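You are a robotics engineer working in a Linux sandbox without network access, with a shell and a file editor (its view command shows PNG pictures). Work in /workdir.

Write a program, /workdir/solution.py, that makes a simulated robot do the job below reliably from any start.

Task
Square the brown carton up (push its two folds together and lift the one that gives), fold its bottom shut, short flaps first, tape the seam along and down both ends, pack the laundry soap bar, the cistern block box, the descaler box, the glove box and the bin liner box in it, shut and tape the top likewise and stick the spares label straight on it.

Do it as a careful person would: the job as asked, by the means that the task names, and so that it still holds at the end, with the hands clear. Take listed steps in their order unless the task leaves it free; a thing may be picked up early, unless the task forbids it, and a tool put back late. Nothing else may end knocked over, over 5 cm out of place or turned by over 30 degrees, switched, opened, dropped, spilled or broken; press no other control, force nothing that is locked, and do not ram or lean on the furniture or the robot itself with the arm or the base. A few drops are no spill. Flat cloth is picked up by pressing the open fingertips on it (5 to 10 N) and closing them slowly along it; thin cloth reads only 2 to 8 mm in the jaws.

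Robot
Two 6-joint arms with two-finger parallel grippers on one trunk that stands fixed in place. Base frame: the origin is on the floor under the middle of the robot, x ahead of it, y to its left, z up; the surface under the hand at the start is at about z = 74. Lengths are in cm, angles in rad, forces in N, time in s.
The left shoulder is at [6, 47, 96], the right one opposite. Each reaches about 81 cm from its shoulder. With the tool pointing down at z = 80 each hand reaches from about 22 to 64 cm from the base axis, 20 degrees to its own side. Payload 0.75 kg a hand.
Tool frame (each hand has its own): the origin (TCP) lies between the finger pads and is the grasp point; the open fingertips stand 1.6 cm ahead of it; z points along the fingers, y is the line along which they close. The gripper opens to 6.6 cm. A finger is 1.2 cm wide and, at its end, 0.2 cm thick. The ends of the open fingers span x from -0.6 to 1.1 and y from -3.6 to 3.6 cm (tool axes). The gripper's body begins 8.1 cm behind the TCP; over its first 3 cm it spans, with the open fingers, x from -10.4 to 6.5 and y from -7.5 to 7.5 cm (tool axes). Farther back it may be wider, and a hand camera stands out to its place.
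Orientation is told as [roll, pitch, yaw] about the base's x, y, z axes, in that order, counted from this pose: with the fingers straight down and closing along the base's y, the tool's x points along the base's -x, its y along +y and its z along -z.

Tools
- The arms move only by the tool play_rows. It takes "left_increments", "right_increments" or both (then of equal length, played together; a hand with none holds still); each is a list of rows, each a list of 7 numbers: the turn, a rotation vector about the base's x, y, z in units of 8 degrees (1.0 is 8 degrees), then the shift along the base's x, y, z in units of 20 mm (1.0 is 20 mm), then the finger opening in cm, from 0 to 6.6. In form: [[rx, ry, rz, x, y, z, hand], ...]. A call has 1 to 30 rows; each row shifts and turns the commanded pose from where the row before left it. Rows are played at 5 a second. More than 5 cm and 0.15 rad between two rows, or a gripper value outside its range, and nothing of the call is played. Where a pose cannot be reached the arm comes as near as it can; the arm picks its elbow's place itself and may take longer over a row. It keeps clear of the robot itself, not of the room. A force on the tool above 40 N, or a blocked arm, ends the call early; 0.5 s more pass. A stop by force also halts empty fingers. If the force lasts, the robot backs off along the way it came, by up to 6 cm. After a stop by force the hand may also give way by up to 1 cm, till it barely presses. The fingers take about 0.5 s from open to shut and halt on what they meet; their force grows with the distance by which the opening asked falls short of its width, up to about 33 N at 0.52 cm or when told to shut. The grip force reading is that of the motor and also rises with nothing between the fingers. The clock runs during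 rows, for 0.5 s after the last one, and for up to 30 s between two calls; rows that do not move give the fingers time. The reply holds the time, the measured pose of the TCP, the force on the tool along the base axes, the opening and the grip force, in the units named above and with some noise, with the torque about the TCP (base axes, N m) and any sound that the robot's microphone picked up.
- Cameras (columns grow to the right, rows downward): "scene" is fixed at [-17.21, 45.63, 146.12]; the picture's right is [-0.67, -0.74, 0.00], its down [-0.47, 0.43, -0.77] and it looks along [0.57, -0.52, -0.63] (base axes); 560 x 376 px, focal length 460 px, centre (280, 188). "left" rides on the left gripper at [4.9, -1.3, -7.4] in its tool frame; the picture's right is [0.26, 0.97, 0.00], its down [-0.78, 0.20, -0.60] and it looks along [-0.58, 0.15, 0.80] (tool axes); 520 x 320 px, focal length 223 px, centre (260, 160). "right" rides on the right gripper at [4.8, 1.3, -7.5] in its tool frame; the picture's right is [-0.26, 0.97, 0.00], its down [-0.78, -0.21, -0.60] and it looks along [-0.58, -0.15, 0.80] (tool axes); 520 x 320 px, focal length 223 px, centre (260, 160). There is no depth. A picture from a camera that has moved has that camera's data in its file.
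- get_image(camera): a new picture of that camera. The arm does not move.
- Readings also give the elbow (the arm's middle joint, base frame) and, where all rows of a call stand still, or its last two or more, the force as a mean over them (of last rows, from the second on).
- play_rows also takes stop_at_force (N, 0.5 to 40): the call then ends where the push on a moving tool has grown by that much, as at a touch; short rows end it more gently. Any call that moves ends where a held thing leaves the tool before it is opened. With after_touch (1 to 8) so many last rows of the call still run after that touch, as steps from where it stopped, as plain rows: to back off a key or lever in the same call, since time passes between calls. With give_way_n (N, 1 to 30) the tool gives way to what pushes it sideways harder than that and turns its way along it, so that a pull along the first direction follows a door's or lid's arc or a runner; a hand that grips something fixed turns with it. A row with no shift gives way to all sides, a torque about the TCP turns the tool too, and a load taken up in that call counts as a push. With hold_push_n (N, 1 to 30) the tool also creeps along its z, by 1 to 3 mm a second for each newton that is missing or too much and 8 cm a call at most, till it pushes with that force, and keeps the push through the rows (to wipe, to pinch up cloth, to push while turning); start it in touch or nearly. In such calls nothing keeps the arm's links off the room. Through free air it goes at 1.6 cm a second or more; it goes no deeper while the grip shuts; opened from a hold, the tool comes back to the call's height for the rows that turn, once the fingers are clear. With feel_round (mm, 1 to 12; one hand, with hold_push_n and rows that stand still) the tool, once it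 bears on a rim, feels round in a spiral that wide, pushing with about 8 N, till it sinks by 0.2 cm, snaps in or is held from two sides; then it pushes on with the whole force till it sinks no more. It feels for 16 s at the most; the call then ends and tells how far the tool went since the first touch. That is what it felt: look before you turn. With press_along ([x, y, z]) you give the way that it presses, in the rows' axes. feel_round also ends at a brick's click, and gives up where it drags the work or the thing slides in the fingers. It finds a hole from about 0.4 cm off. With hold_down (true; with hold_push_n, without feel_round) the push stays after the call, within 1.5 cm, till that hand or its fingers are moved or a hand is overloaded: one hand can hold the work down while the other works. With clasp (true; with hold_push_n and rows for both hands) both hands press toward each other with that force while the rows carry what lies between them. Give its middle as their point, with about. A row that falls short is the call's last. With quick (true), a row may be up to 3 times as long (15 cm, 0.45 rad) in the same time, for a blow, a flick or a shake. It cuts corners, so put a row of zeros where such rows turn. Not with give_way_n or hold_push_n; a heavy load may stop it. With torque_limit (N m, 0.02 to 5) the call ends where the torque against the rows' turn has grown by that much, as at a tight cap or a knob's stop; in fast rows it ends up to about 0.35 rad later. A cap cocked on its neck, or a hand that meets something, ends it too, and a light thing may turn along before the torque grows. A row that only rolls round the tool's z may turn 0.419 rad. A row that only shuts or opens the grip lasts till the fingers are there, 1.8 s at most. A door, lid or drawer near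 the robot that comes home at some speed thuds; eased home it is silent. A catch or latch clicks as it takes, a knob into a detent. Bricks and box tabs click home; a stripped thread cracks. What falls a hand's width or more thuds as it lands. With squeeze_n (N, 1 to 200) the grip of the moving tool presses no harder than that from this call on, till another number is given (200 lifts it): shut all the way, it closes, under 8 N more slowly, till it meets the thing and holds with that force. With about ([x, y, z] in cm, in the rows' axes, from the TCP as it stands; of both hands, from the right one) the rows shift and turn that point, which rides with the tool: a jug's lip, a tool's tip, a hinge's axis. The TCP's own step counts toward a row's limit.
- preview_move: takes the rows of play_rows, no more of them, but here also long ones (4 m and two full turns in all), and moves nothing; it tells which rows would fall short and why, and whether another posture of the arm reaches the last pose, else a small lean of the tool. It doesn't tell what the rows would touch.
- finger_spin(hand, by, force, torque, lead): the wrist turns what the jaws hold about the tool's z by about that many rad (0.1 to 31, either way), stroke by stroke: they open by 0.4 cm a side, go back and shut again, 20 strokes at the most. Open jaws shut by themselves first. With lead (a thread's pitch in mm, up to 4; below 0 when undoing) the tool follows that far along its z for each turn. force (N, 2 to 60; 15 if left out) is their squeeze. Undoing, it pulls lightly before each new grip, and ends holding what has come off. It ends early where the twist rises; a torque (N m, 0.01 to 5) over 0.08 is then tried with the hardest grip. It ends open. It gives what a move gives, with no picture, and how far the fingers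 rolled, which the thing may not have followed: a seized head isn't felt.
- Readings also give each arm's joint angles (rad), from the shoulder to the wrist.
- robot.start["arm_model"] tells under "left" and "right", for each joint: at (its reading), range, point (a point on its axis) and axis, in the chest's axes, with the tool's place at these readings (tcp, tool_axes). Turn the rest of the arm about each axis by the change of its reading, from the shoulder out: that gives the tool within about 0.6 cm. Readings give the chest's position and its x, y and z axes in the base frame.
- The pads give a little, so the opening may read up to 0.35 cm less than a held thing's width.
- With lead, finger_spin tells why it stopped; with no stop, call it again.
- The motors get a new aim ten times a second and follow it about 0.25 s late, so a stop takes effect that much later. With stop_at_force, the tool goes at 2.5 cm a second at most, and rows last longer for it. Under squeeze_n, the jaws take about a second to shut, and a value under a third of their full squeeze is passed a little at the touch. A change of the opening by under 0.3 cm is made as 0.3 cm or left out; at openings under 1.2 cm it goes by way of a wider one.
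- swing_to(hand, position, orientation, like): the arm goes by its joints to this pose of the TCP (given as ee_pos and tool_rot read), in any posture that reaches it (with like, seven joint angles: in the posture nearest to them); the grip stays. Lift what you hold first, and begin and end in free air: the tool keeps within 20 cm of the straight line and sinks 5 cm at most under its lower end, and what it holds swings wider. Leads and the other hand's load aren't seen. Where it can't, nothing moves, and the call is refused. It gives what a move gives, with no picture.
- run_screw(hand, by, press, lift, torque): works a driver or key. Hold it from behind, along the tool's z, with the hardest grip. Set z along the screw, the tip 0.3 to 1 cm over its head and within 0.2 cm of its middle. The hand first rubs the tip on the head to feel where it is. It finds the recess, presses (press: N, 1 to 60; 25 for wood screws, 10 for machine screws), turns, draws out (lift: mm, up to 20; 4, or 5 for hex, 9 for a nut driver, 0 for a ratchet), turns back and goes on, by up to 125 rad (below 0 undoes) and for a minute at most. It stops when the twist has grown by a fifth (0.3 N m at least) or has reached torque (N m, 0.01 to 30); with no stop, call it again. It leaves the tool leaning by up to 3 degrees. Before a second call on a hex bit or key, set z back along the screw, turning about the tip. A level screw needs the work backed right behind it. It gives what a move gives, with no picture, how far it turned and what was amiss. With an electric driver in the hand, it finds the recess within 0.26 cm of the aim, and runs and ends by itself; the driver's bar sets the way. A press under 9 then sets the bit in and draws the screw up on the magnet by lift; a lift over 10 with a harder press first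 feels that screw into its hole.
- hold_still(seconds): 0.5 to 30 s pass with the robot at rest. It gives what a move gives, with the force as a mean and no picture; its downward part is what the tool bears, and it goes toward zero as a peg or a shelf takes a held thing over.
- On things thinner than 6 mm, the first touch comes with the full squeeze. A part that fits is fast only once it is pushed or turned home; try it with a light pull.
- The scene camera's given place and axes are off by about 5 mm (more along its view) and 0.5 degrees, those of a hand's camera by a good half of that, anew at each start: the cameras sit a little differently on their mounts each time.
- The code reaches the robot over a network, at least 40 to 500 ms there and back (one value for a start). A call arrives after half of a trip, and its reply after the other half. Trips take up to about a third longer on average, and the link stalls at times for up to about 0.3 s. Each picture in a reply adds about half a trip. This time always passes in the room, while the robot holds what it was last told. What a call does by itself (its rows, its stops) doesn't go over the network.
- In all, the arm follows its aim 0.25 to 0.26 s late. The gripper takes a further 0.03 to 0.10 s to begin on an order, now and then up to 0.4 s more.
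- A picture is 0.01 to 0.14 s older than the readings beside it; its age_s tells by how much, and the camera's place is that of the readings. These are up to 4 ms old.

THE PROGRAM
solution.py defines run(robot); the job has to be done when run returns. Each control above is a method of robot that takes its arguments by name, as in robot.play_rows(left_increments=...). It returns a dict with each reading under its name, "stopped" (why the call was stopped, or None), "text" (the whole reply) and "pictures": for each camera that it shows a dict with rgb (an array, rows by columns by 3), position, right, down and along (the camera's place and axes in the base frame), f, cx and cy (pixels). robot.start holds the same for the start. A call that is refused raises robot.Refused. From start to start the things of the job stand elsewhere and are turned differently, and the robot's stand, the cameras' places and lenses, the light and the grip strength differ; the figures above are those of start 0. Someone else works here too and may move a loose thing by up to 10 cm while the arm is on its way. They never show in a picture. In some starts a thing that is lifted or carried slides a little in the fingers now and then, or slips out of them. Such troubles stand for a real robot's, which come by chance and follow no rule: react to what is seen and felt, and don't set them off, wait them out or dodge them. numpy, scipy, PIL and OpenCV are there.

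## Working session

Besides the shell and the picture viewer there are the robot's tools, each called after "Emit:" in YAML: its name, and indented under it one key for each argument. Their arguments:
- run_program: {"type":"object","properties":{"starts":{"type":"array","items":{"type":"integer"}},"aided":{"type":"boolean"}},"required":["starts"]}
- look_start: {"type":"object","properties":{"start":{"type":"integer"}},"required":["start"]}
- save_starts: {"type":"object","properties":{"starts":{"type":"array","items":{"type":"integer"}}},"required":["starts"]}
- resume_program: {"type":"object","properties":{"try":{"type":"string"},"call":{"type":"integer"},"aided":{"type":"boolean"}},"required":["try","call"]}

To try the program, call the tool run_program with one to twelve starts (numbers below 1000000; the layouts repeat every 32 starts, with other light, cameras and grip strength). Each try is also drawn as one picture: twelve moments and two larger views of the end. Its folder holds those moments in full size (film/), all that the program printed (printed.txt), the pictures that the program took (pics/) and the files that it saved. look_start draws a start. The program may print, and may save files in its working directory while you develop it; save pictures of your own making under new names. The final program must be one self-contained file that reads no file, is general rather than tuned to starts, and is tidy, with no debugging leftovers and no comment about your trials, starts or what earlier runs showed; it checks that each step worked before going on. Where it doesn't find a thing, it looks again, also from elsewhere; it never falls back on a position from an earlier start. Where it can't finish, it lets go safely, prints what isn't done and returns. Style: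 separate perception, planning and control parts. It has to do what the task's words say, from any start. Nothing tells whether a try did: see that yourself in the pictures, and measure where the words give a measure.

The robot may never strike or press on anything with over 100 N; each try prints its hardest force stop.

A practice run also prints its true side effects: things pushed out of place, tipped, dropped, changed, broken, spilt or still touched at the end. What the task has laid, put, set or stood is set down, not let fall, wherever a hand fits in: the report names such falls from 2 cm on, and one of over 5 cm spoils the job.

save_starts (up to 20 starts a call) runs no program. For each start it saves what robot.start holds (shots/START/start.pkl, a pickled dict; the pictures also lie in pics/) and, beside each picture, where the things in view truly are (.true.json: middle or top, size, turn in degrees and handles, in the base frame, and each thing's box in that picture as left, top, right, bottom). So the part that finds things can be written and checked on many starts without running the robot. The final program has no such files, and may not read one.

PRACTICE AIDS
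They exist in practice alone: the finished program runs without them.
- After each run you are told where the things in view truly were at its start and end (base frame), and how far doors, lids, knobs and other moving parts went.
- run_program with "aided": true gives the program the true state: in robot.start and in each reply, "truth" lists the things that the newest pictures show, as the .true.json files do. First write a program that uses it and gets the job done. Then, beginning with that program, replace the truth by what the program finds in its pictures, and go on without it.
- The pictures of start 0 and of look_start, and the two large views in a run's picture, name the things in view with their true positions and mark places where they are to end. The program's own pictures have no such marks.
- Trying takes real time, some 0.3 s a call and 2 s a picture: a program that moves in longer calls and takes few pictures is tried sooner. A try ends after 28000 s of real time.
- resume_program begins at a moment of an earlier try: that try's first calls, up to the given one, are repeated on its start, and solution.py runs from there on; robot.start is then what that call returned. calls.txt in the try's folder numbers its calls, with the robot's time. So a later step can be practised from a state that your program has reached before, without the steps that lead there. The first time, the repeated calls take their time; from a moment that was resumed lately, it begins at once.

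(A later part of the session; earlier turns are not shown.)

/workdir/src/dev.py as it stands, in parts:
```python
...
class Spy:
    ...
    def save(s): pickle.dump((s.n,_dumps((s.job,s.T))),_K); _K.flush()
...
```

```bash
cd /workdir; sed -n 1,420p src/f_job.py
```

```text
# ======================================================================
# The job
# ======================================================================

# Tape that is being stuck down is heard to rip off the roll, once in about 2.5 cm.
LEAST_RIPS = {"far end": 1, "far half": 3, "near half": 4, "corner": 0, "near end": 1}


class Job:
    """The steps of the job, each made of looking, planning, moving and checking."""

    def __init__(self, robot):
        self.world = World()
        self.body = Body(robot, self.world)
        self.eyes, self.arm = Eyes(self.body, self.world), self.body.arm
        self.reserved, self.places, self.put_back = [], {}, {}
        self.gun_held, self.prised = GUN_IN_TOOL, 0

    def steps(self):
        return [("look the table over", self.look_over),
                ("square the carton up", self.square_up),
                ("stand it on end", self.stand_up),
                *self.shutting("bottom", 140),
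                ("tip it over", self.tip_over),
                ("set it upright", self.set_upright),
                *((f"pack the {name}", partial(self.pack, name)) for name in ITEMS),
                *self.shutting("top", 130),
                ("put the carton in reach for the label", self.place_for_label),
                ("stick the label on", self.stick_label),
                ("see that the label is straight", self.inspect),
                ("leave the tape gun as it lay", self.turn_gun_back)]

    def look_over(self):
        self.eyes.survey()
        self.places = carton_places(self.world)
        self.reserved = [gun_way(self.world.things[GUN]), work_way(*self.places.values())]
        self.places[GUN] = self.world.things[GUN]

    def approach(self, name, hand, paths, choose=lambda frame: None):
        """Put the open fingers round a thing, looking at it before and after the last stretch: it may be moved meanwhile.

        paths(frame, choose(frame)) are that stretch and the path that is to follow. Gives the frame and the choice.
        """
        for _ in range(5):
            choice = choose(self.world.things[name])
            self.body.travel(hand, sum(paths(self.world.things[name], choice), []))
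            if found := self.eyes.glance(name, hand):
                self.world.things[name], path = found, paths(found, choice)[0]
                if self.body.probe(hand, path) and self.eyes.glance(name, hand):
                    return found, choice
                self.body.move(hand, path[0])
            self.eyes.find(name, hand)
        raise Failure(f"the fingers do not get round the {name}")

    def release(self, hand, opening):
        self.body.grip(hand, opening, squeeze_n=200)
        self.arm[hand].bear()
        self.put_back.pop(hand, None)

    def draw(self, name, spot, goal, push):
        """Slide a thing toward a goal by one stroke of the fingertips on a spot of it."""
        shift = (goal - spot) * (1, 1, 0)
        shift *= min(1, 13 / np.linalg.norm(shift))
        path = drawing(spot, shift, push)
        self.body.travel("right", path)
        self.body.follow({"right": path})
        self.world.things[name] = self.world.things[name].moved(*shift[:2], 0)

    # The small boxes

    def pick(self, name, grips, most=np.inf):
        """Lift a small box by the easiest of some grips, if it costs no more than `most`; gives that grip."""
        hand = ITEMS[name].hand
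        arm = self.arm[hand]

        def grip_for(block):
            grip, _, cost = plan_grip(self.world, name, block, grips)
            if cost > most:
                raise Setback(f"the {name} is hemmed in")
            return grip
        item, chosen = self.approach(name, hand, lambda block, grip: [item_reach(block, *grip)], grip_for)
        if np.abs(self.body.grip(hand, 0, squeeze_n=14) - item.size[1:]).min() > 0.5:
            raise Setback(f"the {name} is not between the fingers")
        arm.bear(arm.at.into(item.surface()))
        self.put_back[hand] = partial(self.set_down, name, item, chosen)
        self.body.nudge(hand, 7 * Z)
        return chosen

    def set_down(self, name, spot, grip):
        hand, path = ITEMS[name].hand, [shifted(pose, 0.1 * Z, 0) for pose in item_reach(spot, *grip)]
        self.body.travel(hand, descent(path[-1], 7), [name])
        self.body.move(hand, path[-1])
        self.release(hand, OPEN)
        self.world.things[name] = spot
        self.body.move(hand, path[0]._replace(grip=OPEN))

    def park(self, name, ways=(), depth=0):
        """Set a small box aside, off some ways and so that it can be gripped for packing."""
        hand = ITEMS[name].hand
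        grip, way, _ = plan_grip(self.world, name, self.world.things[name], ANY_GRIP)
        for other in way.blocked_by(self.world) if depth < 1 else ():
            self.park(other, [way, *ways], depth + 1)
        self.body.rest(OTHER[hand])
        grip = self.pick(name, ANY_GRIP)
        self.set_down(name, plan_parking(self.world, name, grip, [*ways, *self.reserved]), grip)
        self.world.things[name] = self.eyes.glance(name, hand) or self.eyes.find(name, hand)

    def make_room(self, *ways):
        """Take the small boxes off some ways; True if any was on them."""
        blocking = [(name, way) for way in ways for name in way.blocked_by(self.world)]
        for name, way in blocking:
            if name in way.blocked_by(self.world):
                self.park(name, ways)
        return bool(blocking)

    def put_in(self, name):
        hand = ITEMS[name].hand
        self.eyes.watch()
        self.shift_carton(self.places["packing"])
        paths = packing_paths(footing(self.world.things[CARTON]), name)
        self.body.rest(OTHER[hand])
        if plan_grip(self.world, name, self.eyes.find(name, hand), packing_grips(name))[2] > EASY:
            self.park(name)
        self.pick(name, packing_grips(name), EASY)
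        self.body.travel(hand, sum(paths.values(), []), [name])
        self.body.follow({hand: paths["in"] + paths["down"]})
        if self.arm[hand].give[2] > 1.2:
            self.body.follow({hand: paths["down"][::-1] + paths["down"]})
        self.release(hand, paths["out"][0].grip)
        self.body.follow({hand: paths["out"]})

    def pack(self, name):
        if not self.eyes.sees_packed(name):
            self.put_in(name)
            if not self.eyes.sees_packed(name):
                raise Setback(f"the {name} is not in the carton")
        del self.world.things[name]

    # Erecting and moving the carton

    def slide_flat(self, goal):
        """One stroke of the fingertips on the flat carton."""
        paths = sliding_paths(self.world.things[FLAT], goal)
        for hand in reversed(paths):
            self.body.travel(hand, descent(paths[hand][0], 6) + paths[hand])
            self.body.move(hand, paths[hand][0], free=True)
            self.body.feel(hand, TABLE)
        self.body.follow({hand: dragged(path, self.arm[hand].want.p[2]) for hand, path in paths.items()}, hold_push_n=8)
        self.body.follow({hand: descent(self.arm[hand].want, 6)[::-1] for hand in paths})

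    def place_flat(self):
        """Make room to open the carton, sliding it if need be; gives the plan for opening it."""
        goal = None
        for _ in range(12):
            flat = self.eyes.find_flat()
            option, way, cost = plan_squaring(self.world, self.places["bottom"])
            if cost >= FEASIBLE and (goal is None or alike(flat, goal, 3, 5)):
                goal, slide, _ = plan_sliding(self.world, self.places["bottom"])
            if self.make_room(way if cost < FEASIBLE else slide, *self.reserved):
                continue
            if cost < FEASIBLE:
                return option
            self.slide_flat(goal)
        raise Failure("there is no room to open the carton")

    def square_up(self):
        if FLAT in self.world.things:
            self.open_flat(*self.place_flat())
        self.eyes.watch()

    def open_flat(self, bed, skew):
        keys = squaring_keys(self.world.things[FLAT], bed, skew)
        for hand in HANDS[::-1]:
            self.body.travel(hand, sweep(partial(fold_pose, hand), sum(keys.values(), [])))
        self.work_folds(keys["reach"], free=True)
        self.work_folds(keys["lower"])
        for hand in HANDS:
            self.body.feel_table(hand)
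        self.work_folds(keys["ready"])
        self.prise(keys["meet"], keys["prise"])
        self.work_folds(keys["catch"], step=0.25)
        if self.work_folds(keys["bend"]) < fold_distance(keys["bend"][-1]):
            raise Setback("the carton has slipped from between the hands")
        self.body.wait(3)
        del self.world.things[FLAT]
        self.world.things[CARTON] = lying_tube(bed)
        self.work_folds(keys["lay"])
        self.work_folds(keys["leave"])

    def work_folds(self, keys, step=0.8, **options):
        """Take both hands through some keys; gives the distance between their fingertips."""
        follow = self.body.persevere if keys[0].opening > UPRIGHT else self.body.follow
        follow(sweep_both(fold_pose, keys, step), **options)
        return np.linalg.norm(self.arm["left"].lowest_tip - self.arm["right"].lowest_tip)

    def prise(self, meet, lift):
        """Push the folds together and lift the right one. It gives only if both are pushed at the height of their creases."""
        before = self.work_folds(meet)
        for _ in range(4):
            if max(abs(arm.give[2]) for arm in self.arm.values()) < 0.1:
                break
            for arm in self.arm.values():
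                arm.learn_height()
            self.work_folds(meet[::-1])
            before = self.work_folds(meet)
        if not 0.35 < before - self.work_folds(lift) < 1.4:
            self.work_folds([key._replace(squeeze=min(key.squeeze, 3)) for key in (meet + lift)[::-1]])
            raise Setback("the carton does not open")

    def pinch(self, reach, onward, needed=True):
        self.body.travel("right", reach + onward)
        self.body.follow({"right": reach}, free=True)
        if not 0.1 < self.body.grip("right", 0) < 0.8 and needed:
            raise Setback("the carton's flap is not between the fingers")

    def carry(self, path, goal):
        """Pinch the carton by a long flap and take it along a path. If it slips out, it lands on the old side or the new one."""
        before, ready = self.world.things[CARTON], shifted(path[0], Z - 6 * path[0].R[:, 2], OPEN)
        self.pinch([ready] + line(ready, path[0]._replace(grip=OPEN)), path)
        with suppress(Setback):
            self.body.follow({"right": path})
        self.body.grip("right", 3)
        self.body.nudge("right", np.clip(104 - self.arm["right"].at.p[2], 2, 8) * Z)
        if self.eyes.watch(goal, before).R[2] @ goal.R[2] < 0.5:
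            raise Setback("the carton has slipped out of the fingers")

    def stand_up(self):
        tube, goal = self.world.things[CARTON], self.places["bottom"]
        self.carry(standing_way(footing(tube, -HALF_WIDTH * tube.across), goal), upturned(goal))

    def shift_carton(self, goal, slack=1.8):
        for _ in range(3):
            carton = self.world.things[CARTON]
            if alike(footing(carton), goal, slack, 2.2 * slack) or carton.flaps[2] > UPRIGHT:
                return
            self.carry(dragging(carton, goal), Carton((*goal.p[:2], carton.p[2]), goal.R, carton.skirt, carton.flaps, carton.shear))

    def tip_over(self):
        before = self.world.things[CARTON]
        rest = upright(41, before.p[1], TABLE, before.yaw)
        keys = tipping_keys(before.rim, rest)
        for hand in HANDS:
            self.body.travel(hand, sweep(partial(clasp_pose, hand), sum(keys.values(), [])))
        for stage in keys:
            self.body.follow(sweep_both(clasp_pose, keys[stage]), free=stage == "reach")
        if self.eyes.watch(on_end(rest), before).R[2, 2] > 0.5:
            raise Setback("the carton has slipped from between the hands")

    def set_upright(self):
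        goal = self.places["packing"]
        self.carry(righting(footing(self.world.things[CARTON]), goal), on_bottom(goal))

    # Shutting and taping

    def shutting(self, side, bend):
        return [(f"fold the near {side} flap", partial(self.fold_short_flap, side, -1, bend)),
                (f"fold the far {side} flap", partial(self.fold_short_flap, side, 1, bend)),
                (f"fold and tape the long {side} flaps", partial(self.shut_and_tape, side)),
                ("lay the tape gun down", self.return_gun)]

    def shut_and_tape(self, side):
        self.shift_carton(self.places[side])
        self.shut_long_flaps()
        step_aside = [long_flap_path(self.world.things[CARTON], "left", "aside")]
        self.attempt(partial(self.tape_seam, step_aside, dict.fromkeys(LEAST_RIPS, 0)), ["right"])
        self.body.rest("left")

    def fold_short_flap(self, side, end, bend):
        """A flap that has been bent before need not be pinched: the fingers push it on."""
        self.shift_carton(self.places[side], 1.8 if end < 0 else 4)
        carton, flap = self.world.things[CARTON], int(end > 0)
        paths = short_flap_paths(carton, end, bend)
        self.pinch(paths["reach"], paths["over"] + paths["back"], needed=not carton.flaps[flap])
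        carton.flaps[flap] = UPRIGHT
        self.body.follow({"right": paths["over"]})
        self.body.wait(6)
        if carton.rim.into(self.arm["right"].lowest_tip)[2] > 0:
            raise Setback("a short flap does not fold")
        self.body.follow({"right": paths["back"]})
        carton.flaps[flap] = 65
        self.eyes.watch()

    def shut_long_flaps(self):
        """Fold the left flap while the right hand keeps the short ones down, then the right; the left hand holds both."""
        def path(hand, *stages):
            return long_flap_path(self.world.things[CARTON], hand, *stages)
        carton = self.world.things[CARTON]
        wedging = wedge_paths(carton) if carton.flaps[2] < UPRIGHT else {}
        if wedging:
            self.body.travel("right", wedging["reach"] + wedging["in"])
            self.body.follow({"right": wedging["reach"]}, free=True)
        self.body.travel("left", path("left", "draw", "crease", "hold", "both", "aside"))
        if wedging:
            self.body.follow({"right": wedging["in"]})
        self.body.follow({"left": path("left", "draw")})
        if wedging:
            self.body.follow({"right": wedging["out"]})
        self.body.follow({"left": path("left", "crease")})
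        self.body.wait(4)
        self.body.follow({"left": path("left", "hold")})
        self.world.things[CARTON].flaps[[0, 1, 3]] = 90
        self.eyes.watch(hands=["right"])
        self.body.travel("right", path("right", "draw", "crease", "hold"))
        self.body.follow({"right": path("right", "draw", "crease")})
        self.body.wait(4)
        self.body.follow({"right": path("right", "hold")})
        self.body.follow({"left": path("left", "both")})
        self.body.nudge("right", 6 * Z - 4 * Y)
        self.world.things[CARTON].flaps[:] = 90
        self.eyes.watch(hands=["right"])

    def move_gun(self, path_of, choose, width=2.1, squeeze=200):
        """Grip the gun where it has some width and follow path_of(gun, choose(gun)); gives where it lay and the choice."""
        def paths(*given):
            return advance(path_of(*given)[0]._replace(grip=min(width + 2.9, OPEN))), path_of(*given)
        gun, choice = self.approach(GUN, "right", paths, choose)
        if abs(self.body.grip("right", 0, squeeze_n=squeeze) - width) > 0.4:
            raise Setback("the tape gun is not between the fingers")
        self.body.follow({"right": path_of(gun, choice)})
        self.put_back["right"] = partial(self.body.follow, {"right": path_of(gun, choice)[::-1]})
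        return gun, choice

    def leave_gun(self, lying, opening=5, way=Z):
        self.release("right", opening)
        self.world.things[GUN] = lying
        self.body.nudge("right", 8 * way)

    def fetch_gun(self, home):
        gun, how = self.move_gun(lambda gun, how: gun_hoisting(gun, *how),
                                 lambda gun: plan_fetching(self.world, home, gun)[0], squeeze=12)
        arm, down = self.arm["right"], fetching_paths(gun, home, *how)[1]
        arm.bear(arm.at.into(arm.at.p + span((-6, -6, -27), (6, 6, -9)).surface()), GUN_WEIGHT)
        self.body.travel("right", down, [GUN])
        self.body.follow({"right": down})
        self.leave_gun(home)

    def topple_gun(self, home):
        gun, how = self.move_gun(lambda gun, how: toppling_paths(gun, home, *how)[0],
                                 lambda gun: plan_toppling(self.world, home, gun)[0], 5.4)
        arm, (_, down, lying) = self.arm["right"], toppling_paths(gun, home, *how)
        arm.bear(arm.at.into(gun.out(GUN_BODY) + 6 * Z), GUN_WEIGHT)
        self.body.travel("right", down, [GUN])
        self.body.follow({"right": down})
        self.leave_gun(lying, OPEN, -arm.at.R[:, 2])

    def bring_gun_home(self):
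        """If it is not there, look till two sightings agree, and fetch it. Where it is hard to get at, draw it nearer."""
        home = self.places[GUN]
        for _ in range(12):
            before, gun = self.world.things[GUN], self.eyes.find(GUN, "right")
            if alike(gun, home, 5, 45):
                return
            if alike(gun, before, 4, 20):
                plan, fetch = (plan_toppling, self.topple_gun) if on_edge(gun) else (plan_fetching, self.fetch_gun)
                if plan(self.world, home, gun)[2] < FEASIBLE or np.linalg.norm(gun.out(HUB) - home.out(HUB)) < 7:
                    fetch(home)
                else:
                    self.draw(GUN, roll_top(gun), home.out(HUB), 9)
                self.eyes.watch(hands=["right"])
        raise Failure("the tape gun does not come to lie at its place")

    def settle_gun(self, turn_for):
        """See to it that the gun lies at its place, and turn it there by turn_for(gun)."""
        self.bring_gun_home()
        if turn_for(self.world.things[GUN]):
            self.leave_gun(gun_turned(*self.move_gun(gun_turning, turn_for)))

    def turn_gun_back(self):
        def turn_for(gun):
            angle = wrap(self.places[GUN].yaw - gun.yaw)
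            return angle * (abs(angle) > 20)
        self.settle_gun(turn_for)
        self.body.rest("right")

    def take_gun(self):
        def hold_for(gun):
            if gun_turn(gun):
                raise Setback("the tape gun does not lie as it did")
            return GUN_IN_TOOL
        self.settle_gun(gun_turn)
        gun, arm = self.move_gun(gun_raising, hold_for)[0], self.arm["right"]
        arm.bear(GUN_IN_TOOL.out(GUN_BODY), GUN_WEIGHT)
        self.gun_held, self.put_back["right"] = GUN_IN_TOOL, partial(self.lower_gun, gun)
        self.body.nudge("right", 8 * Z)
        self.put_back["right"] = partial(self.lay_gun, gun, arm.q)
        self.body.drive("right", gun_swing(), 0)

    def check_gun(self):
        """See that the gun is still in the hand and, unless it is canted between the jaws, whether it has slid there."""
        arm = self.arm["right"]
        if abs(arm.opening - 2.2) > 0.5:
            raise Setback("the tape gun has slipped out of the fingers")
        if arm.opening < 2.25:
            views = [self.eyes.view(camera) for camera in ("right", "scene")]
            self.gun_held = find_held(gun_shape, arm.at, GUN_IN_TOOL, views, 0.5) or self.gun_held
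        arm.bear(self.gun_held.out(GUN_BODY), GUN_WEIGHT, self.gun_held.out(ROLLER))

    def return_gun(self):
        if "right" in self.put_back:
            self.put_back["right"]()
        self.eyes.watch()

    def lay_gun(self, home, over_home):
        arm, (outside, taping) = self.arm["right"], gun_swing()
        self.body.nudge("right", np.clip(self.world.things[CARTON].rim.p[2] + 10 - arm.at.out(arm.load)[:, 2].min(), 0, 10) * Z)
        self.body.travel("right", [Pose(*forward("right", taping)[:2], 0)], [GUN], taping)
        if not self.body.drive("right", [taping, outside, over_home], 0):
            raise Setback("the right arm is held up on its way")
        self.put_back["right"] = partial(self.lower_gun, home)
        self.lower_gun(home)

    def lower_gun(self, home):
        self.check_gun()
        down = gun_lowering(home, self.gun_held, self.arm["right"].q)
        self.body.move("right", down[0], free=True)
        self.body.follow({"right": down})
        self.leave_gun(home)
```

```bash
cd /workdir; python3 - <<'E'
from PIL import Image
def m(d,ns,out):
    W=Image.new('RGB',(560*3,376*2))
    for i,n in enumerate(ns): W.paste(Image.open(f'runs/{d}/pics/{n}.png').convert('RGB'),(560*(i%3),376*(i//3)))
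    W.save(out)
m('176_start176',['792_scene','791_right','794_right','797_right','800_right','802_right'],'v/a.png')
m('176_start178',['263_scene','260_right','262_right','265_right','267_right','269_right'],'v/b.png')
E
sed -n 735,767p runs/176_start176/calls.txt | tr '\n' ';'; echo; sed -n 60,150p runs/176_start178/calls.txt | cut -d' ' -f1,4 | tr '\n' ';'; grep -n "def find_item" -B22 -A32 src/b_things.py; grep -n "def find_near" -A22 src/b_*.py; grep -n "def glance" -B42 -A16 src/e_control.py; grep -n "def probe" -A14 src/e_control.py; grep -n "def item_reach" -A14 src/d_plan.py
```

```text
735 1845.9 s play_rows;736 1846.1 s get_image;737 1847.3 s play_rows;738 1850.7 s play_rows;739 1850.9 s get_image;740 1853.0 s play_rows;741 1853.9 s swing_to;742 1858.2 s play_rows;743 1858.5 s get_image;744 1860.9 s play_rows;745 1861.1 s get_image;746 1861.4 s get_image;747 1865.4 s play_rows;748 1865.7 s get_image;749 1866.9 s play_rows;750 1870.2 s play_rows;751 1870.7 s get_image;752 1872.7 s play_rows;753 1877.1 s play_rows;754 1877.3 s get_image;755 1879.8 s play_rows;756 1880.0 s get_image;757 1880.3 s get_image;758 1883.2 s play_rows;759 1885.0 s play_rows;760 1886.1 s play_rows;761 1888.4 s play_rows;762 1890.1 s play_rows;763 1891.2 s play_rows;764 1895.0 s play_rows;765 1896.4 s swing_to;766 1903.1 s play_rows;767 1907.5 s play_rows;
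60 play_rows;61 play_rows;62 get_image;63 play_rows;64 play_rows;65 get_image;66 play_rows;67 play_rows;68 play_rows;69 play_rows;70 play_rows;71 play_rows;72 play_rows;73 play_rows;74 get_image;75 play_rows;76 play_rows;77 get_image;78 play_rows;79 play_rows;80 get_image;81 play_rows;82 play_rows;83 play_rows;84 play_rows;85 play_rows;86 play_rows;87 get_image;88 play_rows;89 play_rows;90 get_image;91 play_rows;92 play_rows;93 get_image;94 play_rows;95 play_rows;96 play_rows;97 play_rows;98 play_rows;99 play_rows;100 play_rows;101 play_rows;102 play_rows;103 play_rows;104 play_rows;105 play_rows;106 play_rows;107 play_rows;108 get_image;109 play_rows;110 get_image;111 get_image;112 play_rows;113 play_rows;114 get_image;115 play_rows;116 get_image;117 play_rows;118 get_image;119 get_image;120 play_rows;121 get_image;122 play_rows;123 play_rows;124 play_rows;125 play_rows;126 get_image;127 play_rows;128 get_image;129 get_image;130 play_rows;131 get_image;132 play_rows;133 get_image;134 play_rows;135 get_image;136 play_rows;137 play_rows;138 get_image;139 play_rows;140 get_image;141 play_rows;142 get_image;143 play_rows;144 get_image;145 play_rows;146 get_image;147 play_rows;148 get_image;149 play_rows;150 play_rows;82-    """Where the views agree on a patch of some colour and width at some height over the table."""
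83-    points, votes = survey_map(views, colour, height)
84-    share = np.maximum(votes, 0).sum(0) / (np.abs(votes).sum(0) + 1)
85-    middle, around = (ndimage.gaussian_filter(share, size * width, mode="constant") for size in (0.6, 2.4))
86-    return points.reshape(-1, 3)[np.argmax(middle - 2 * around)]
87-
88-
89-def from_above(views, place):
90-    """The views that look down on a place most steeply."""
91-    least = 0.7 * max(steepness(view, place) for view in views)
92-    return [view for view in views if steepness(view, place) > least]
93-
94-
95-def item_shape(item, saturations, eye, frame, glare=np.inf):
96-    """A small box is coloured but for a band along its top and one of its ends. Glare may make it pale or white."""
97-    half = vec(*item.size) / 2
98-    faces = [(Z, (-1, -0.45, 1), (1, 1, 1)), (X, (1, -1, -1), (1, 1, 1)),
99-             (Y, (-1, 1, -1), (1, 1, 1)), (-Y, (-1, -1, -1), (1, -1, 1))]
100-    outlines = [frame.out(half * corners(low, high)) for normal, low, high in faces if frame.into(eye) / half @ normal > 1]
101-    return {item.colour._replace(saturation=saturation, glare=glare): outlines for saturation in saturations}
102-
103-
104:def find_item(name, views):
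105-    def lying(x, y, yaw):
106-        return Block((x, y, TABLE + item.size[2] / 2), rot(Z, yaw), item.size)
107-
108-    def shape(*saturations):
109-        return lambda eye, *values: item_shape(item, saturations, eye, lying(*values))
110-    item = ITEMS[name]
111-    place = patch(views, item.colour, item.size[2], 5)
112-    guesses = [(*upright(*place, yaw).out(-0.5 * Y)[:2], yaw) for yaw in range(0, 360, 30)]
113-    fit = best_fit(shape(PALE, item.colour.saturation), from_above(views, place), guesses, (1, 1, 8), 8)
114-    vivid = Fit(shape(item.colour.saturation), fit.views, fit.values)
115-    return lying(*fit.values) if fit.support > 0.45 and vivid.support > 0.2 else None
116-
117-
118-def area_inside(carton, colour, view):
119-    """How many square cm of a colour a view shows in the open carton."""
120-    points = grid(carton, np.arange(-HALF_LENGTH, HALF_LENGTH, 0.5), np.arange(-HALF_WIDTH, HALF_WIDTH, 0.5)) - 1.5 * Z
121-    return np.count_nonzero(view.sample(view.evidence(colour), points) > 0.2) / 4
122-
123-
124-def find_flat(views):
125-    """The flat carton's frame on the table. Its x points from the fold with the short wall on top to the other one."""
126-    outline = corners(FLAT_SIZE * (-0.5, -0.5, 0), FLAT_SIZE * (0.5, 0.5, 0.9))
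127-    place = patch(views, CARD, 1, 25)
128-    views, guesses = from_above(views, place), [(*place[:2], yaw) for yaw in range(0, 180, 15)]
129-    fit = best_fit(lambda eye, x, y, yaw: {CARD: [upright(x, y, TABLE, yaw).out(outline)]}, views, guesses, (1, 1, 3), 2)
130-    x, y, yaw = fit.values
131-
132-    def slits(frame):
133-        """How much darker than its surroundings the card is where the slits between the flaps would be."""
134-        points = grid(frame, np.arange(-6.5, -0.4, 0.1), np.r_[-12:-6, 7:13]) + 1.3 * Z
135-        lines = np.hstack([view.sample(view.hsv[..., 2], points)[:, view.sample(view.evidence(CARD), points[::60]).min(0) > 0]
136-                           for view in views])
src/b_things.py:214:def find_near(shape, frame, views):
src/b_things.py-215-    """Where exactly a thing lies, if it still lies about at a frame."""
src/b_things.py-216-    fit = best_fit(lambda eye, *values: shape(eye, frame.moved(*values)), views, [(0, 0, 0)], (0.8, 0.8, 4))
src/b_things.py-217-    unmoved = Fit(fit.shape, views, (0, 0, 0))
src/b_things.py-218-    if not alike(frame, frame.moved(*fit.values), 1.3, 7):
src/b_things.py-219-        return frame if unmoved.support > 0.8 and unmoved.score > 0.9 * fit.score else None
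src/b_things.py-220-    return frame.moved(*fit.values) if fit.support > 0.5 else None
src/b_things.py-221-
src/b_things.py-222-
src/b_things.py-223-def slid(held, swivel, x=0.0, z=0.0, roll=0.0):
src/b_things.py-224-    """A frame in the tool's frame after it has moved between the pads. To roll, it has to prise them apart."""
src/b_things.py-225-    R = rot(Z, roll) @ rot(Y, swivel)
src/b_things.py-226-    return Frame(vec(x, 0, z) + Z - R @ Z, R).frame(held)
src/b_things.py-227-
src/b_things.py-228-
src/b_things.py-229-def find_held(shape, tool, held, views, support):
src/b_things.py-230-    """Where a thing lies in the tool's frame that lay at `held` in it."""
src/b_things.py-231-    guesses, steps = [(angle, 0, 0) for angle in (-30, -15, 0, 15, 30)], (4, 0.5, 0.5)
src/b_things.py-232-    fit = best_fit(lambda eye, *values: shape(eye, tool.frame(slid(held, *values))), views, guesses, steps, 2)
src/b_things.py-233-    return slid(held, *fit.refined(steps).values) if fit.support > support else None
src/b_things.py-234-
src/b_things.py-235-
src/b_things.py-236-def find_leaflet(spots):
266-
267-    def view(self, camera):
268-        view = self.body.picture(camera)
269-        return view.balance(self.white[camera]) if self.white else view
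270-
271-    def tour(self, hand, poses, most=None):
272-        """Views from those of the poses that the hand can reach."""
273-        views = []
274-        for pose in poses:
275-            if len(views) != most and self.body.can_reach(hand, pose):
276-                self.body.travel(hand, [pose])
277-                views.append(self.view(hand))
278-        return views
279-
280-    def look_around(self, shift):
281-        views = []
282-        for hand in HANDS:
283-            self.body.rest(OTHER[hand])
284-            views += self.tour(hand, [shifted(pose, shift) for pose in survey_poses(hand)])
285-        self.body.rest("right")
286-        return views + [self.view("scene")]
287-
288-    def survey(self):
289-        """Calibrate the arms and cameras on pictures from all around, and find everything in them."""
290-        views, missing = [], ["table"]
291-        for shift in self.SHIFTS:
292-            views += self.look_around(shift)
293-            try:
294-                calibration, spots = calibrate(views)
295-            except Setback:
296-                continue
297-            self.body.adopt(calibration)
298-            views = [calibration.correct(view) for view in views]
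299-            self.white = {name: table_colour([view for view in views if view.name == name]) for name in (*HANDS, "scene")}
300-            views = [view.balance(self.white[view.name]) for view in views]
301-            found = {LEAFLET: find_leaflet(spots), **{name: find(views) for name, find in self.FINDERS.items()}}
302-            missing = [name for name in found if found[name] is None]
303-            if not missing:
304-                self.world.things, self.world.table = {FEEDER: found[LABEL], **found}, find_table(views)
305-                return
306-        raise Failure(f"the {missing[0]} is not to be seen")
307-
308:    def glance(self, name, hand):
309-        """Where a thing is, if the hand's camera sees it from here about where it was."""
310-        return find_near(SHAPES[name], self.world.things[name], [self.view(hand)])
311-
312-    def look_for(self, name, hand, poses, most=None):
313-        found = self.FINDERS[name](self.tour(hand, poses, most) + [self.view("scene")])
314-        if found and self.world.on_table([found.p], -5):
315-            self.world.things[name] = found
316-        return self.world.things[name] is found
317-
318-    def find(self, name, hand):
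319-        """Look down on a thing. If it is not where it was, search the hand's half of the table first."""
320-        for shift in self.SHIFTS + self.SHIFTS[:2]:
321-            place = self.world.things[name].p
322-            if not self.look_for(name, hand, overhead_poses(hand, place + shift), 2):
323-                self.look_for(name, hand, [shifted(pose, shift) for pose in survey_poses(hand)])
324-            elif np.linalg.norm(self.world.things[name].p - place) < 11:
152:    def probe(self, hand, path):
153-        """Follow a path unless something is in the way. The first stretch only turns the joints' friction round."""
154-        self.follow({hand: path[:2]})
155-        return self.follow({hand: path[2:]}, stop_at_force=16)
156-
157-    def move(self, hand, pose, step=1.5, **options):
158-        return self.follow({hand: line(self.arm[hand].want, pose, step)}, **options)
159-
160-    def settle(self, hand):
161-        """In free air, bring the tool to its wanted place."""
162-        arm = self.arm[hand]
163-        if np.linalg.norm(arm.give) > 3:
164-            raise Setback(f"the {hand} arm is held up on its way")
165-        arm.learn_offset()
166-        self.grip(hand, arm.grip)
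259:def item_reach(item, ahead, tilt, turn, lean=0):
260-    """Down to where the fingers stand on either side of a thing that lies flat."""
261-    R, height = item.R @ rot(Z, turn), item.size[2] / 2 - BITE + abs(sind(lean))
262-    tool = R @ rot(X, lean) @ rot(Y, -tilt) @ DOWN
263-    return advance(Pose(item.p + R @ vec(ahead, 0, height) - TIP * tool[:, 2], tool, OPEN))
264-
265-
266-def packing_pose(x, tilt, y, height, lean, grip):
267-    """Carton frame, on the table: the fingertips at a place in the open carton."""
268-    R = rot(X, -lean) @ rot(Y, -tilt) @ DOWN
269-    return Pose(vec(x, y, height) - TIP * R[:, 2], R, grip)
270-
271-
272-def packing_paths(floor, name):
273-    """By stages: in over the flap on the hand's side, down until the thing's lower edge is on the floor, and out."""
```

View /workdir/v/a.png

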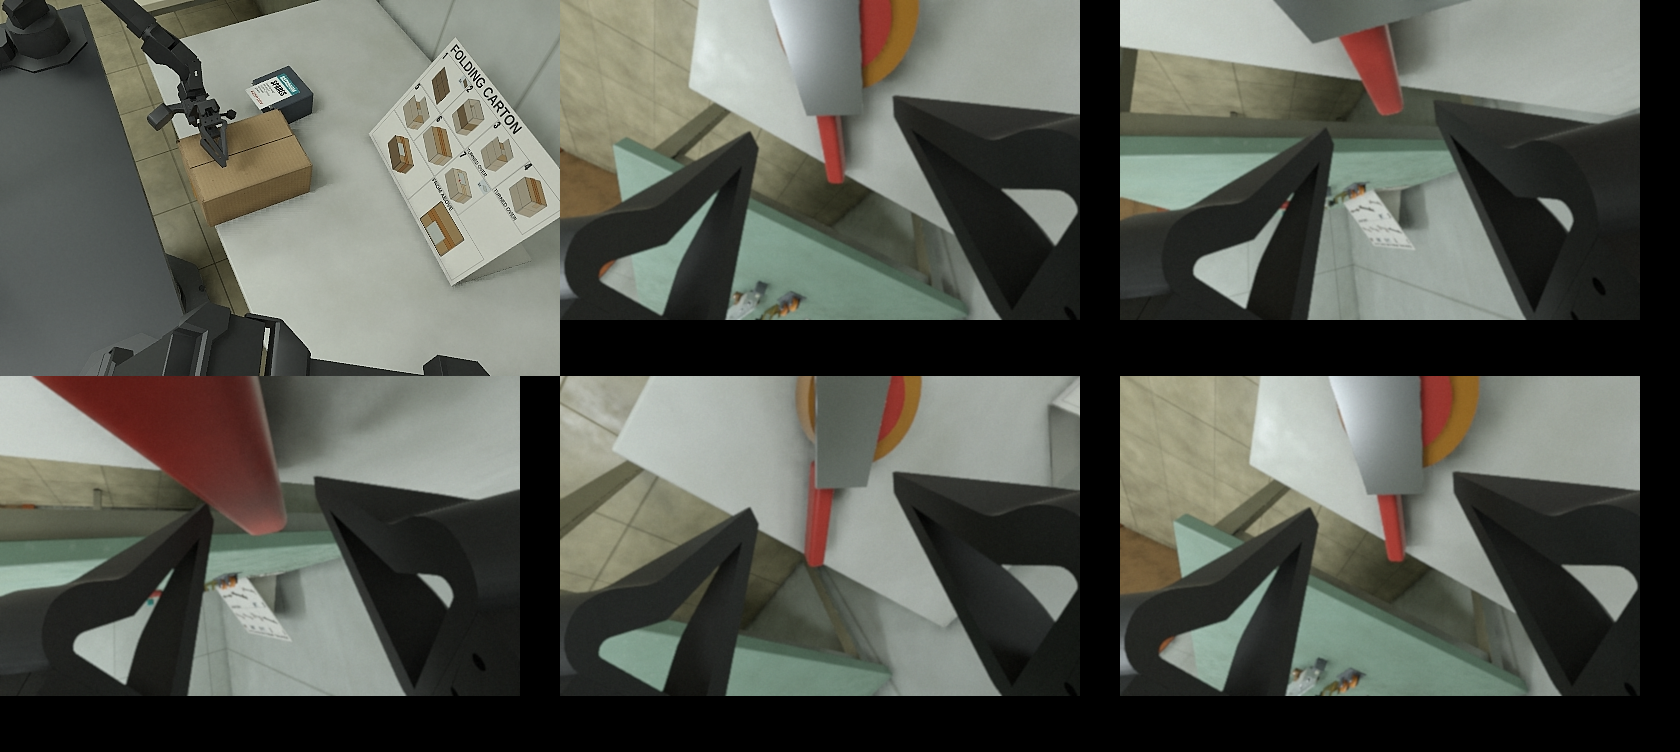

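View /workdir/v/b.png

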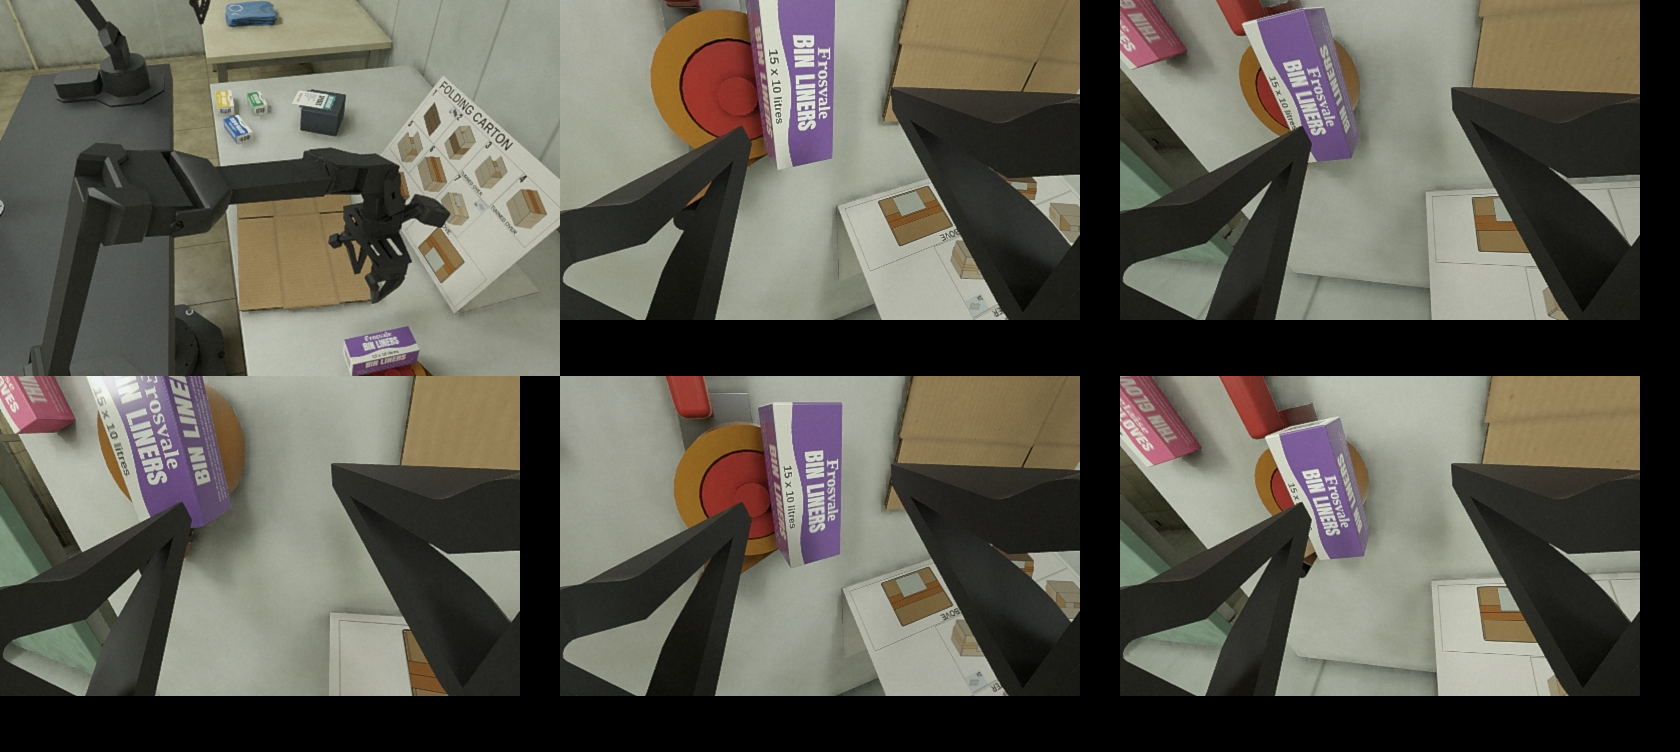

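```bash
cd /workdir; printf 'def run(robot):\n    robot.hold_still(seconds=0.5)\n' > solution.py
```

```text
(no output)
```

Emit:
resume_program:
  try: "176_start178"
  call: 1

```text
start 178: the program ran to its end; ended at 6 s after 1 calls; force stops 0; side effects: none; picture: runs/177_start178/film.png
truly, at the start (base frame, cm): brown carton middle [46.0, 0.0, 74.2], turned -95.0 degrees; laundry soap bar middle [44.7, 21.2, 75.7], turned -174.0 degrees; brown carton inside top [41.3, 0.5, 82.8], turned -95.0 degrees; cistern block box middle [35.8, 31.3, 75.5], turned 108.0 degrees; descaler box middle [43.3, 43.6, 75.8], turned 97.0 degrees; glove box middle [35.7, -32.5, 75.9], turned -13.0 degrees; bin liner box middle [50.1, -35.0, 76.0], turned -4.0 degrees; spares label middle [58.8, 33.4, 81.5], turned -118.0 degrees; brown carton back bottom flap middle [34.8, -16.0, 75.2], turned to 0.0 degrees (shut 90.0, open 0.0); brown carton right bottom flap middle [34.9, -19.5, 74.5], turned to -0.0 degrees (shut 90.0, open 0.0); brown carton back wall middle [44.4, -16.9, 75.2], turned to 178.0 degrees (shut 90.0, open 0.0); brown carton right wall middle [44.1, -20.4, 74.5], turned to 2.0 degrees (shut 90.0, open 0.0); brown carton front bottom flap middle [36.4, 0.9, 74.2], turned to 0.0 degrees (shut 90.0, open 0.0); brown carton left bottom flap middle [37.1, 4.4, 74.9], turned to 0.0 degrees (shut 90.0, open 0.0); brown carton left wall middle [46.3, 3.5, 74.9], turned to 2.0 degrees (shut 90.0, open 0.0); brown carton back top flap middle [54.0, -17.8, 75.2], turned to 0.0 degrees (shut 90.0, open 0.0)
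truly, at the end (base frame, cm): brown carton middle [46.0, 0.0, 74.2], turned -95.0 degrees; laundry soap bar middle [44.7, 21.2, 75.7], turned -174.0 degrees; brown carton inside top [41.3, 0.5, 82.8], turned -95.0 degrees; cistern block box middle [35.8, 31.3, 75.5], turned 108.0 degrees; descaler box middle [43.3, 43.6, 75.8], turned 97.0 degrees; glove box middle [35.7, -32.5, 75.9], turned -13.0 degrees; bin liner box middle [50.1, -35.0, 76.0], turned -4.0 degrees; spares label middle [58.8, 33.4, 81.5], turned -118.0 degrees; red tape gun middle [48.2, -47.4, 76.9], turned 1.0 degrees; label feeder middle [61.1, 32.2, 77.7], turned -118.0 degrees; brown carton left bottom flap middle [37.1, 4.4, 74.9], turned to 0.0 degrees (shut 90.0, open 0.0); brown carton left wall middle [46.3, 3.5, 74.9], turned to 2.0 degrees (shut 90.0, open 0.0); brown carton right bottom flap middle [34.9, -19.5, 74.5], turned to -0.0 degrees (shut 90.0, open 0.0); brown carton left top flap middle [55.5, 2.7, 74.9], turned to 0.0 degrees (shut 90.0, open 0.0); brown carton right wall middle [44.1, -20.4, 74.5], turned to 2.0 degrees (shut 90.0, open 0.0); brown carton back bottom flap middle [34.8, -16.0, 75.2], turned to 0.0 degrees (shut 90.0, open 0.0)
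truly, parts that move: brown carton back bottom flap turns from 90 (shut) to 0 (open) degrees: 0 at the start, 0 to 0 on the way, 0 at the end; brown carton right bottom flap turns from 90 (shut) to 0 (open) degrees: -0 at the start, -0 to -0 on the way, -0 at the end; brown carton back wall turns from 90 (shut) to 0 (open) degrees: 178 at the start, 178 to 178 on the way, 178 at the end; brown carton right wall turns from 90 (shut) to 0 (open) degrees: 2 at the start, 2 to 2 on the way, 2 at the end; brown carton front bottom flap turns from 90 (shut) to 0 (open) degrees: 0 at the start, 0 to 0 on the way, 0 at the end; brown carton left bottom flap turns from 90 (shut) to 0 (open) degrees: 0 at the start, 0 to 0 on the way, 0 at the end; brown carton left wall turns from 90 (shut) to 0 (open) degrees: 2 at the start, 2 to 2 on the way, 2 at the end; brown carton back top flap turns from 90 (shut) to 0 (open) degrees: 0 at the start, 0 to 0 on the way, 0 at the end
```

```bash
cd /workdir; cp keep/176.py solution.py; cmp solution.py runs/176_start178/solution.py && echo restored
```

```text
restored
```

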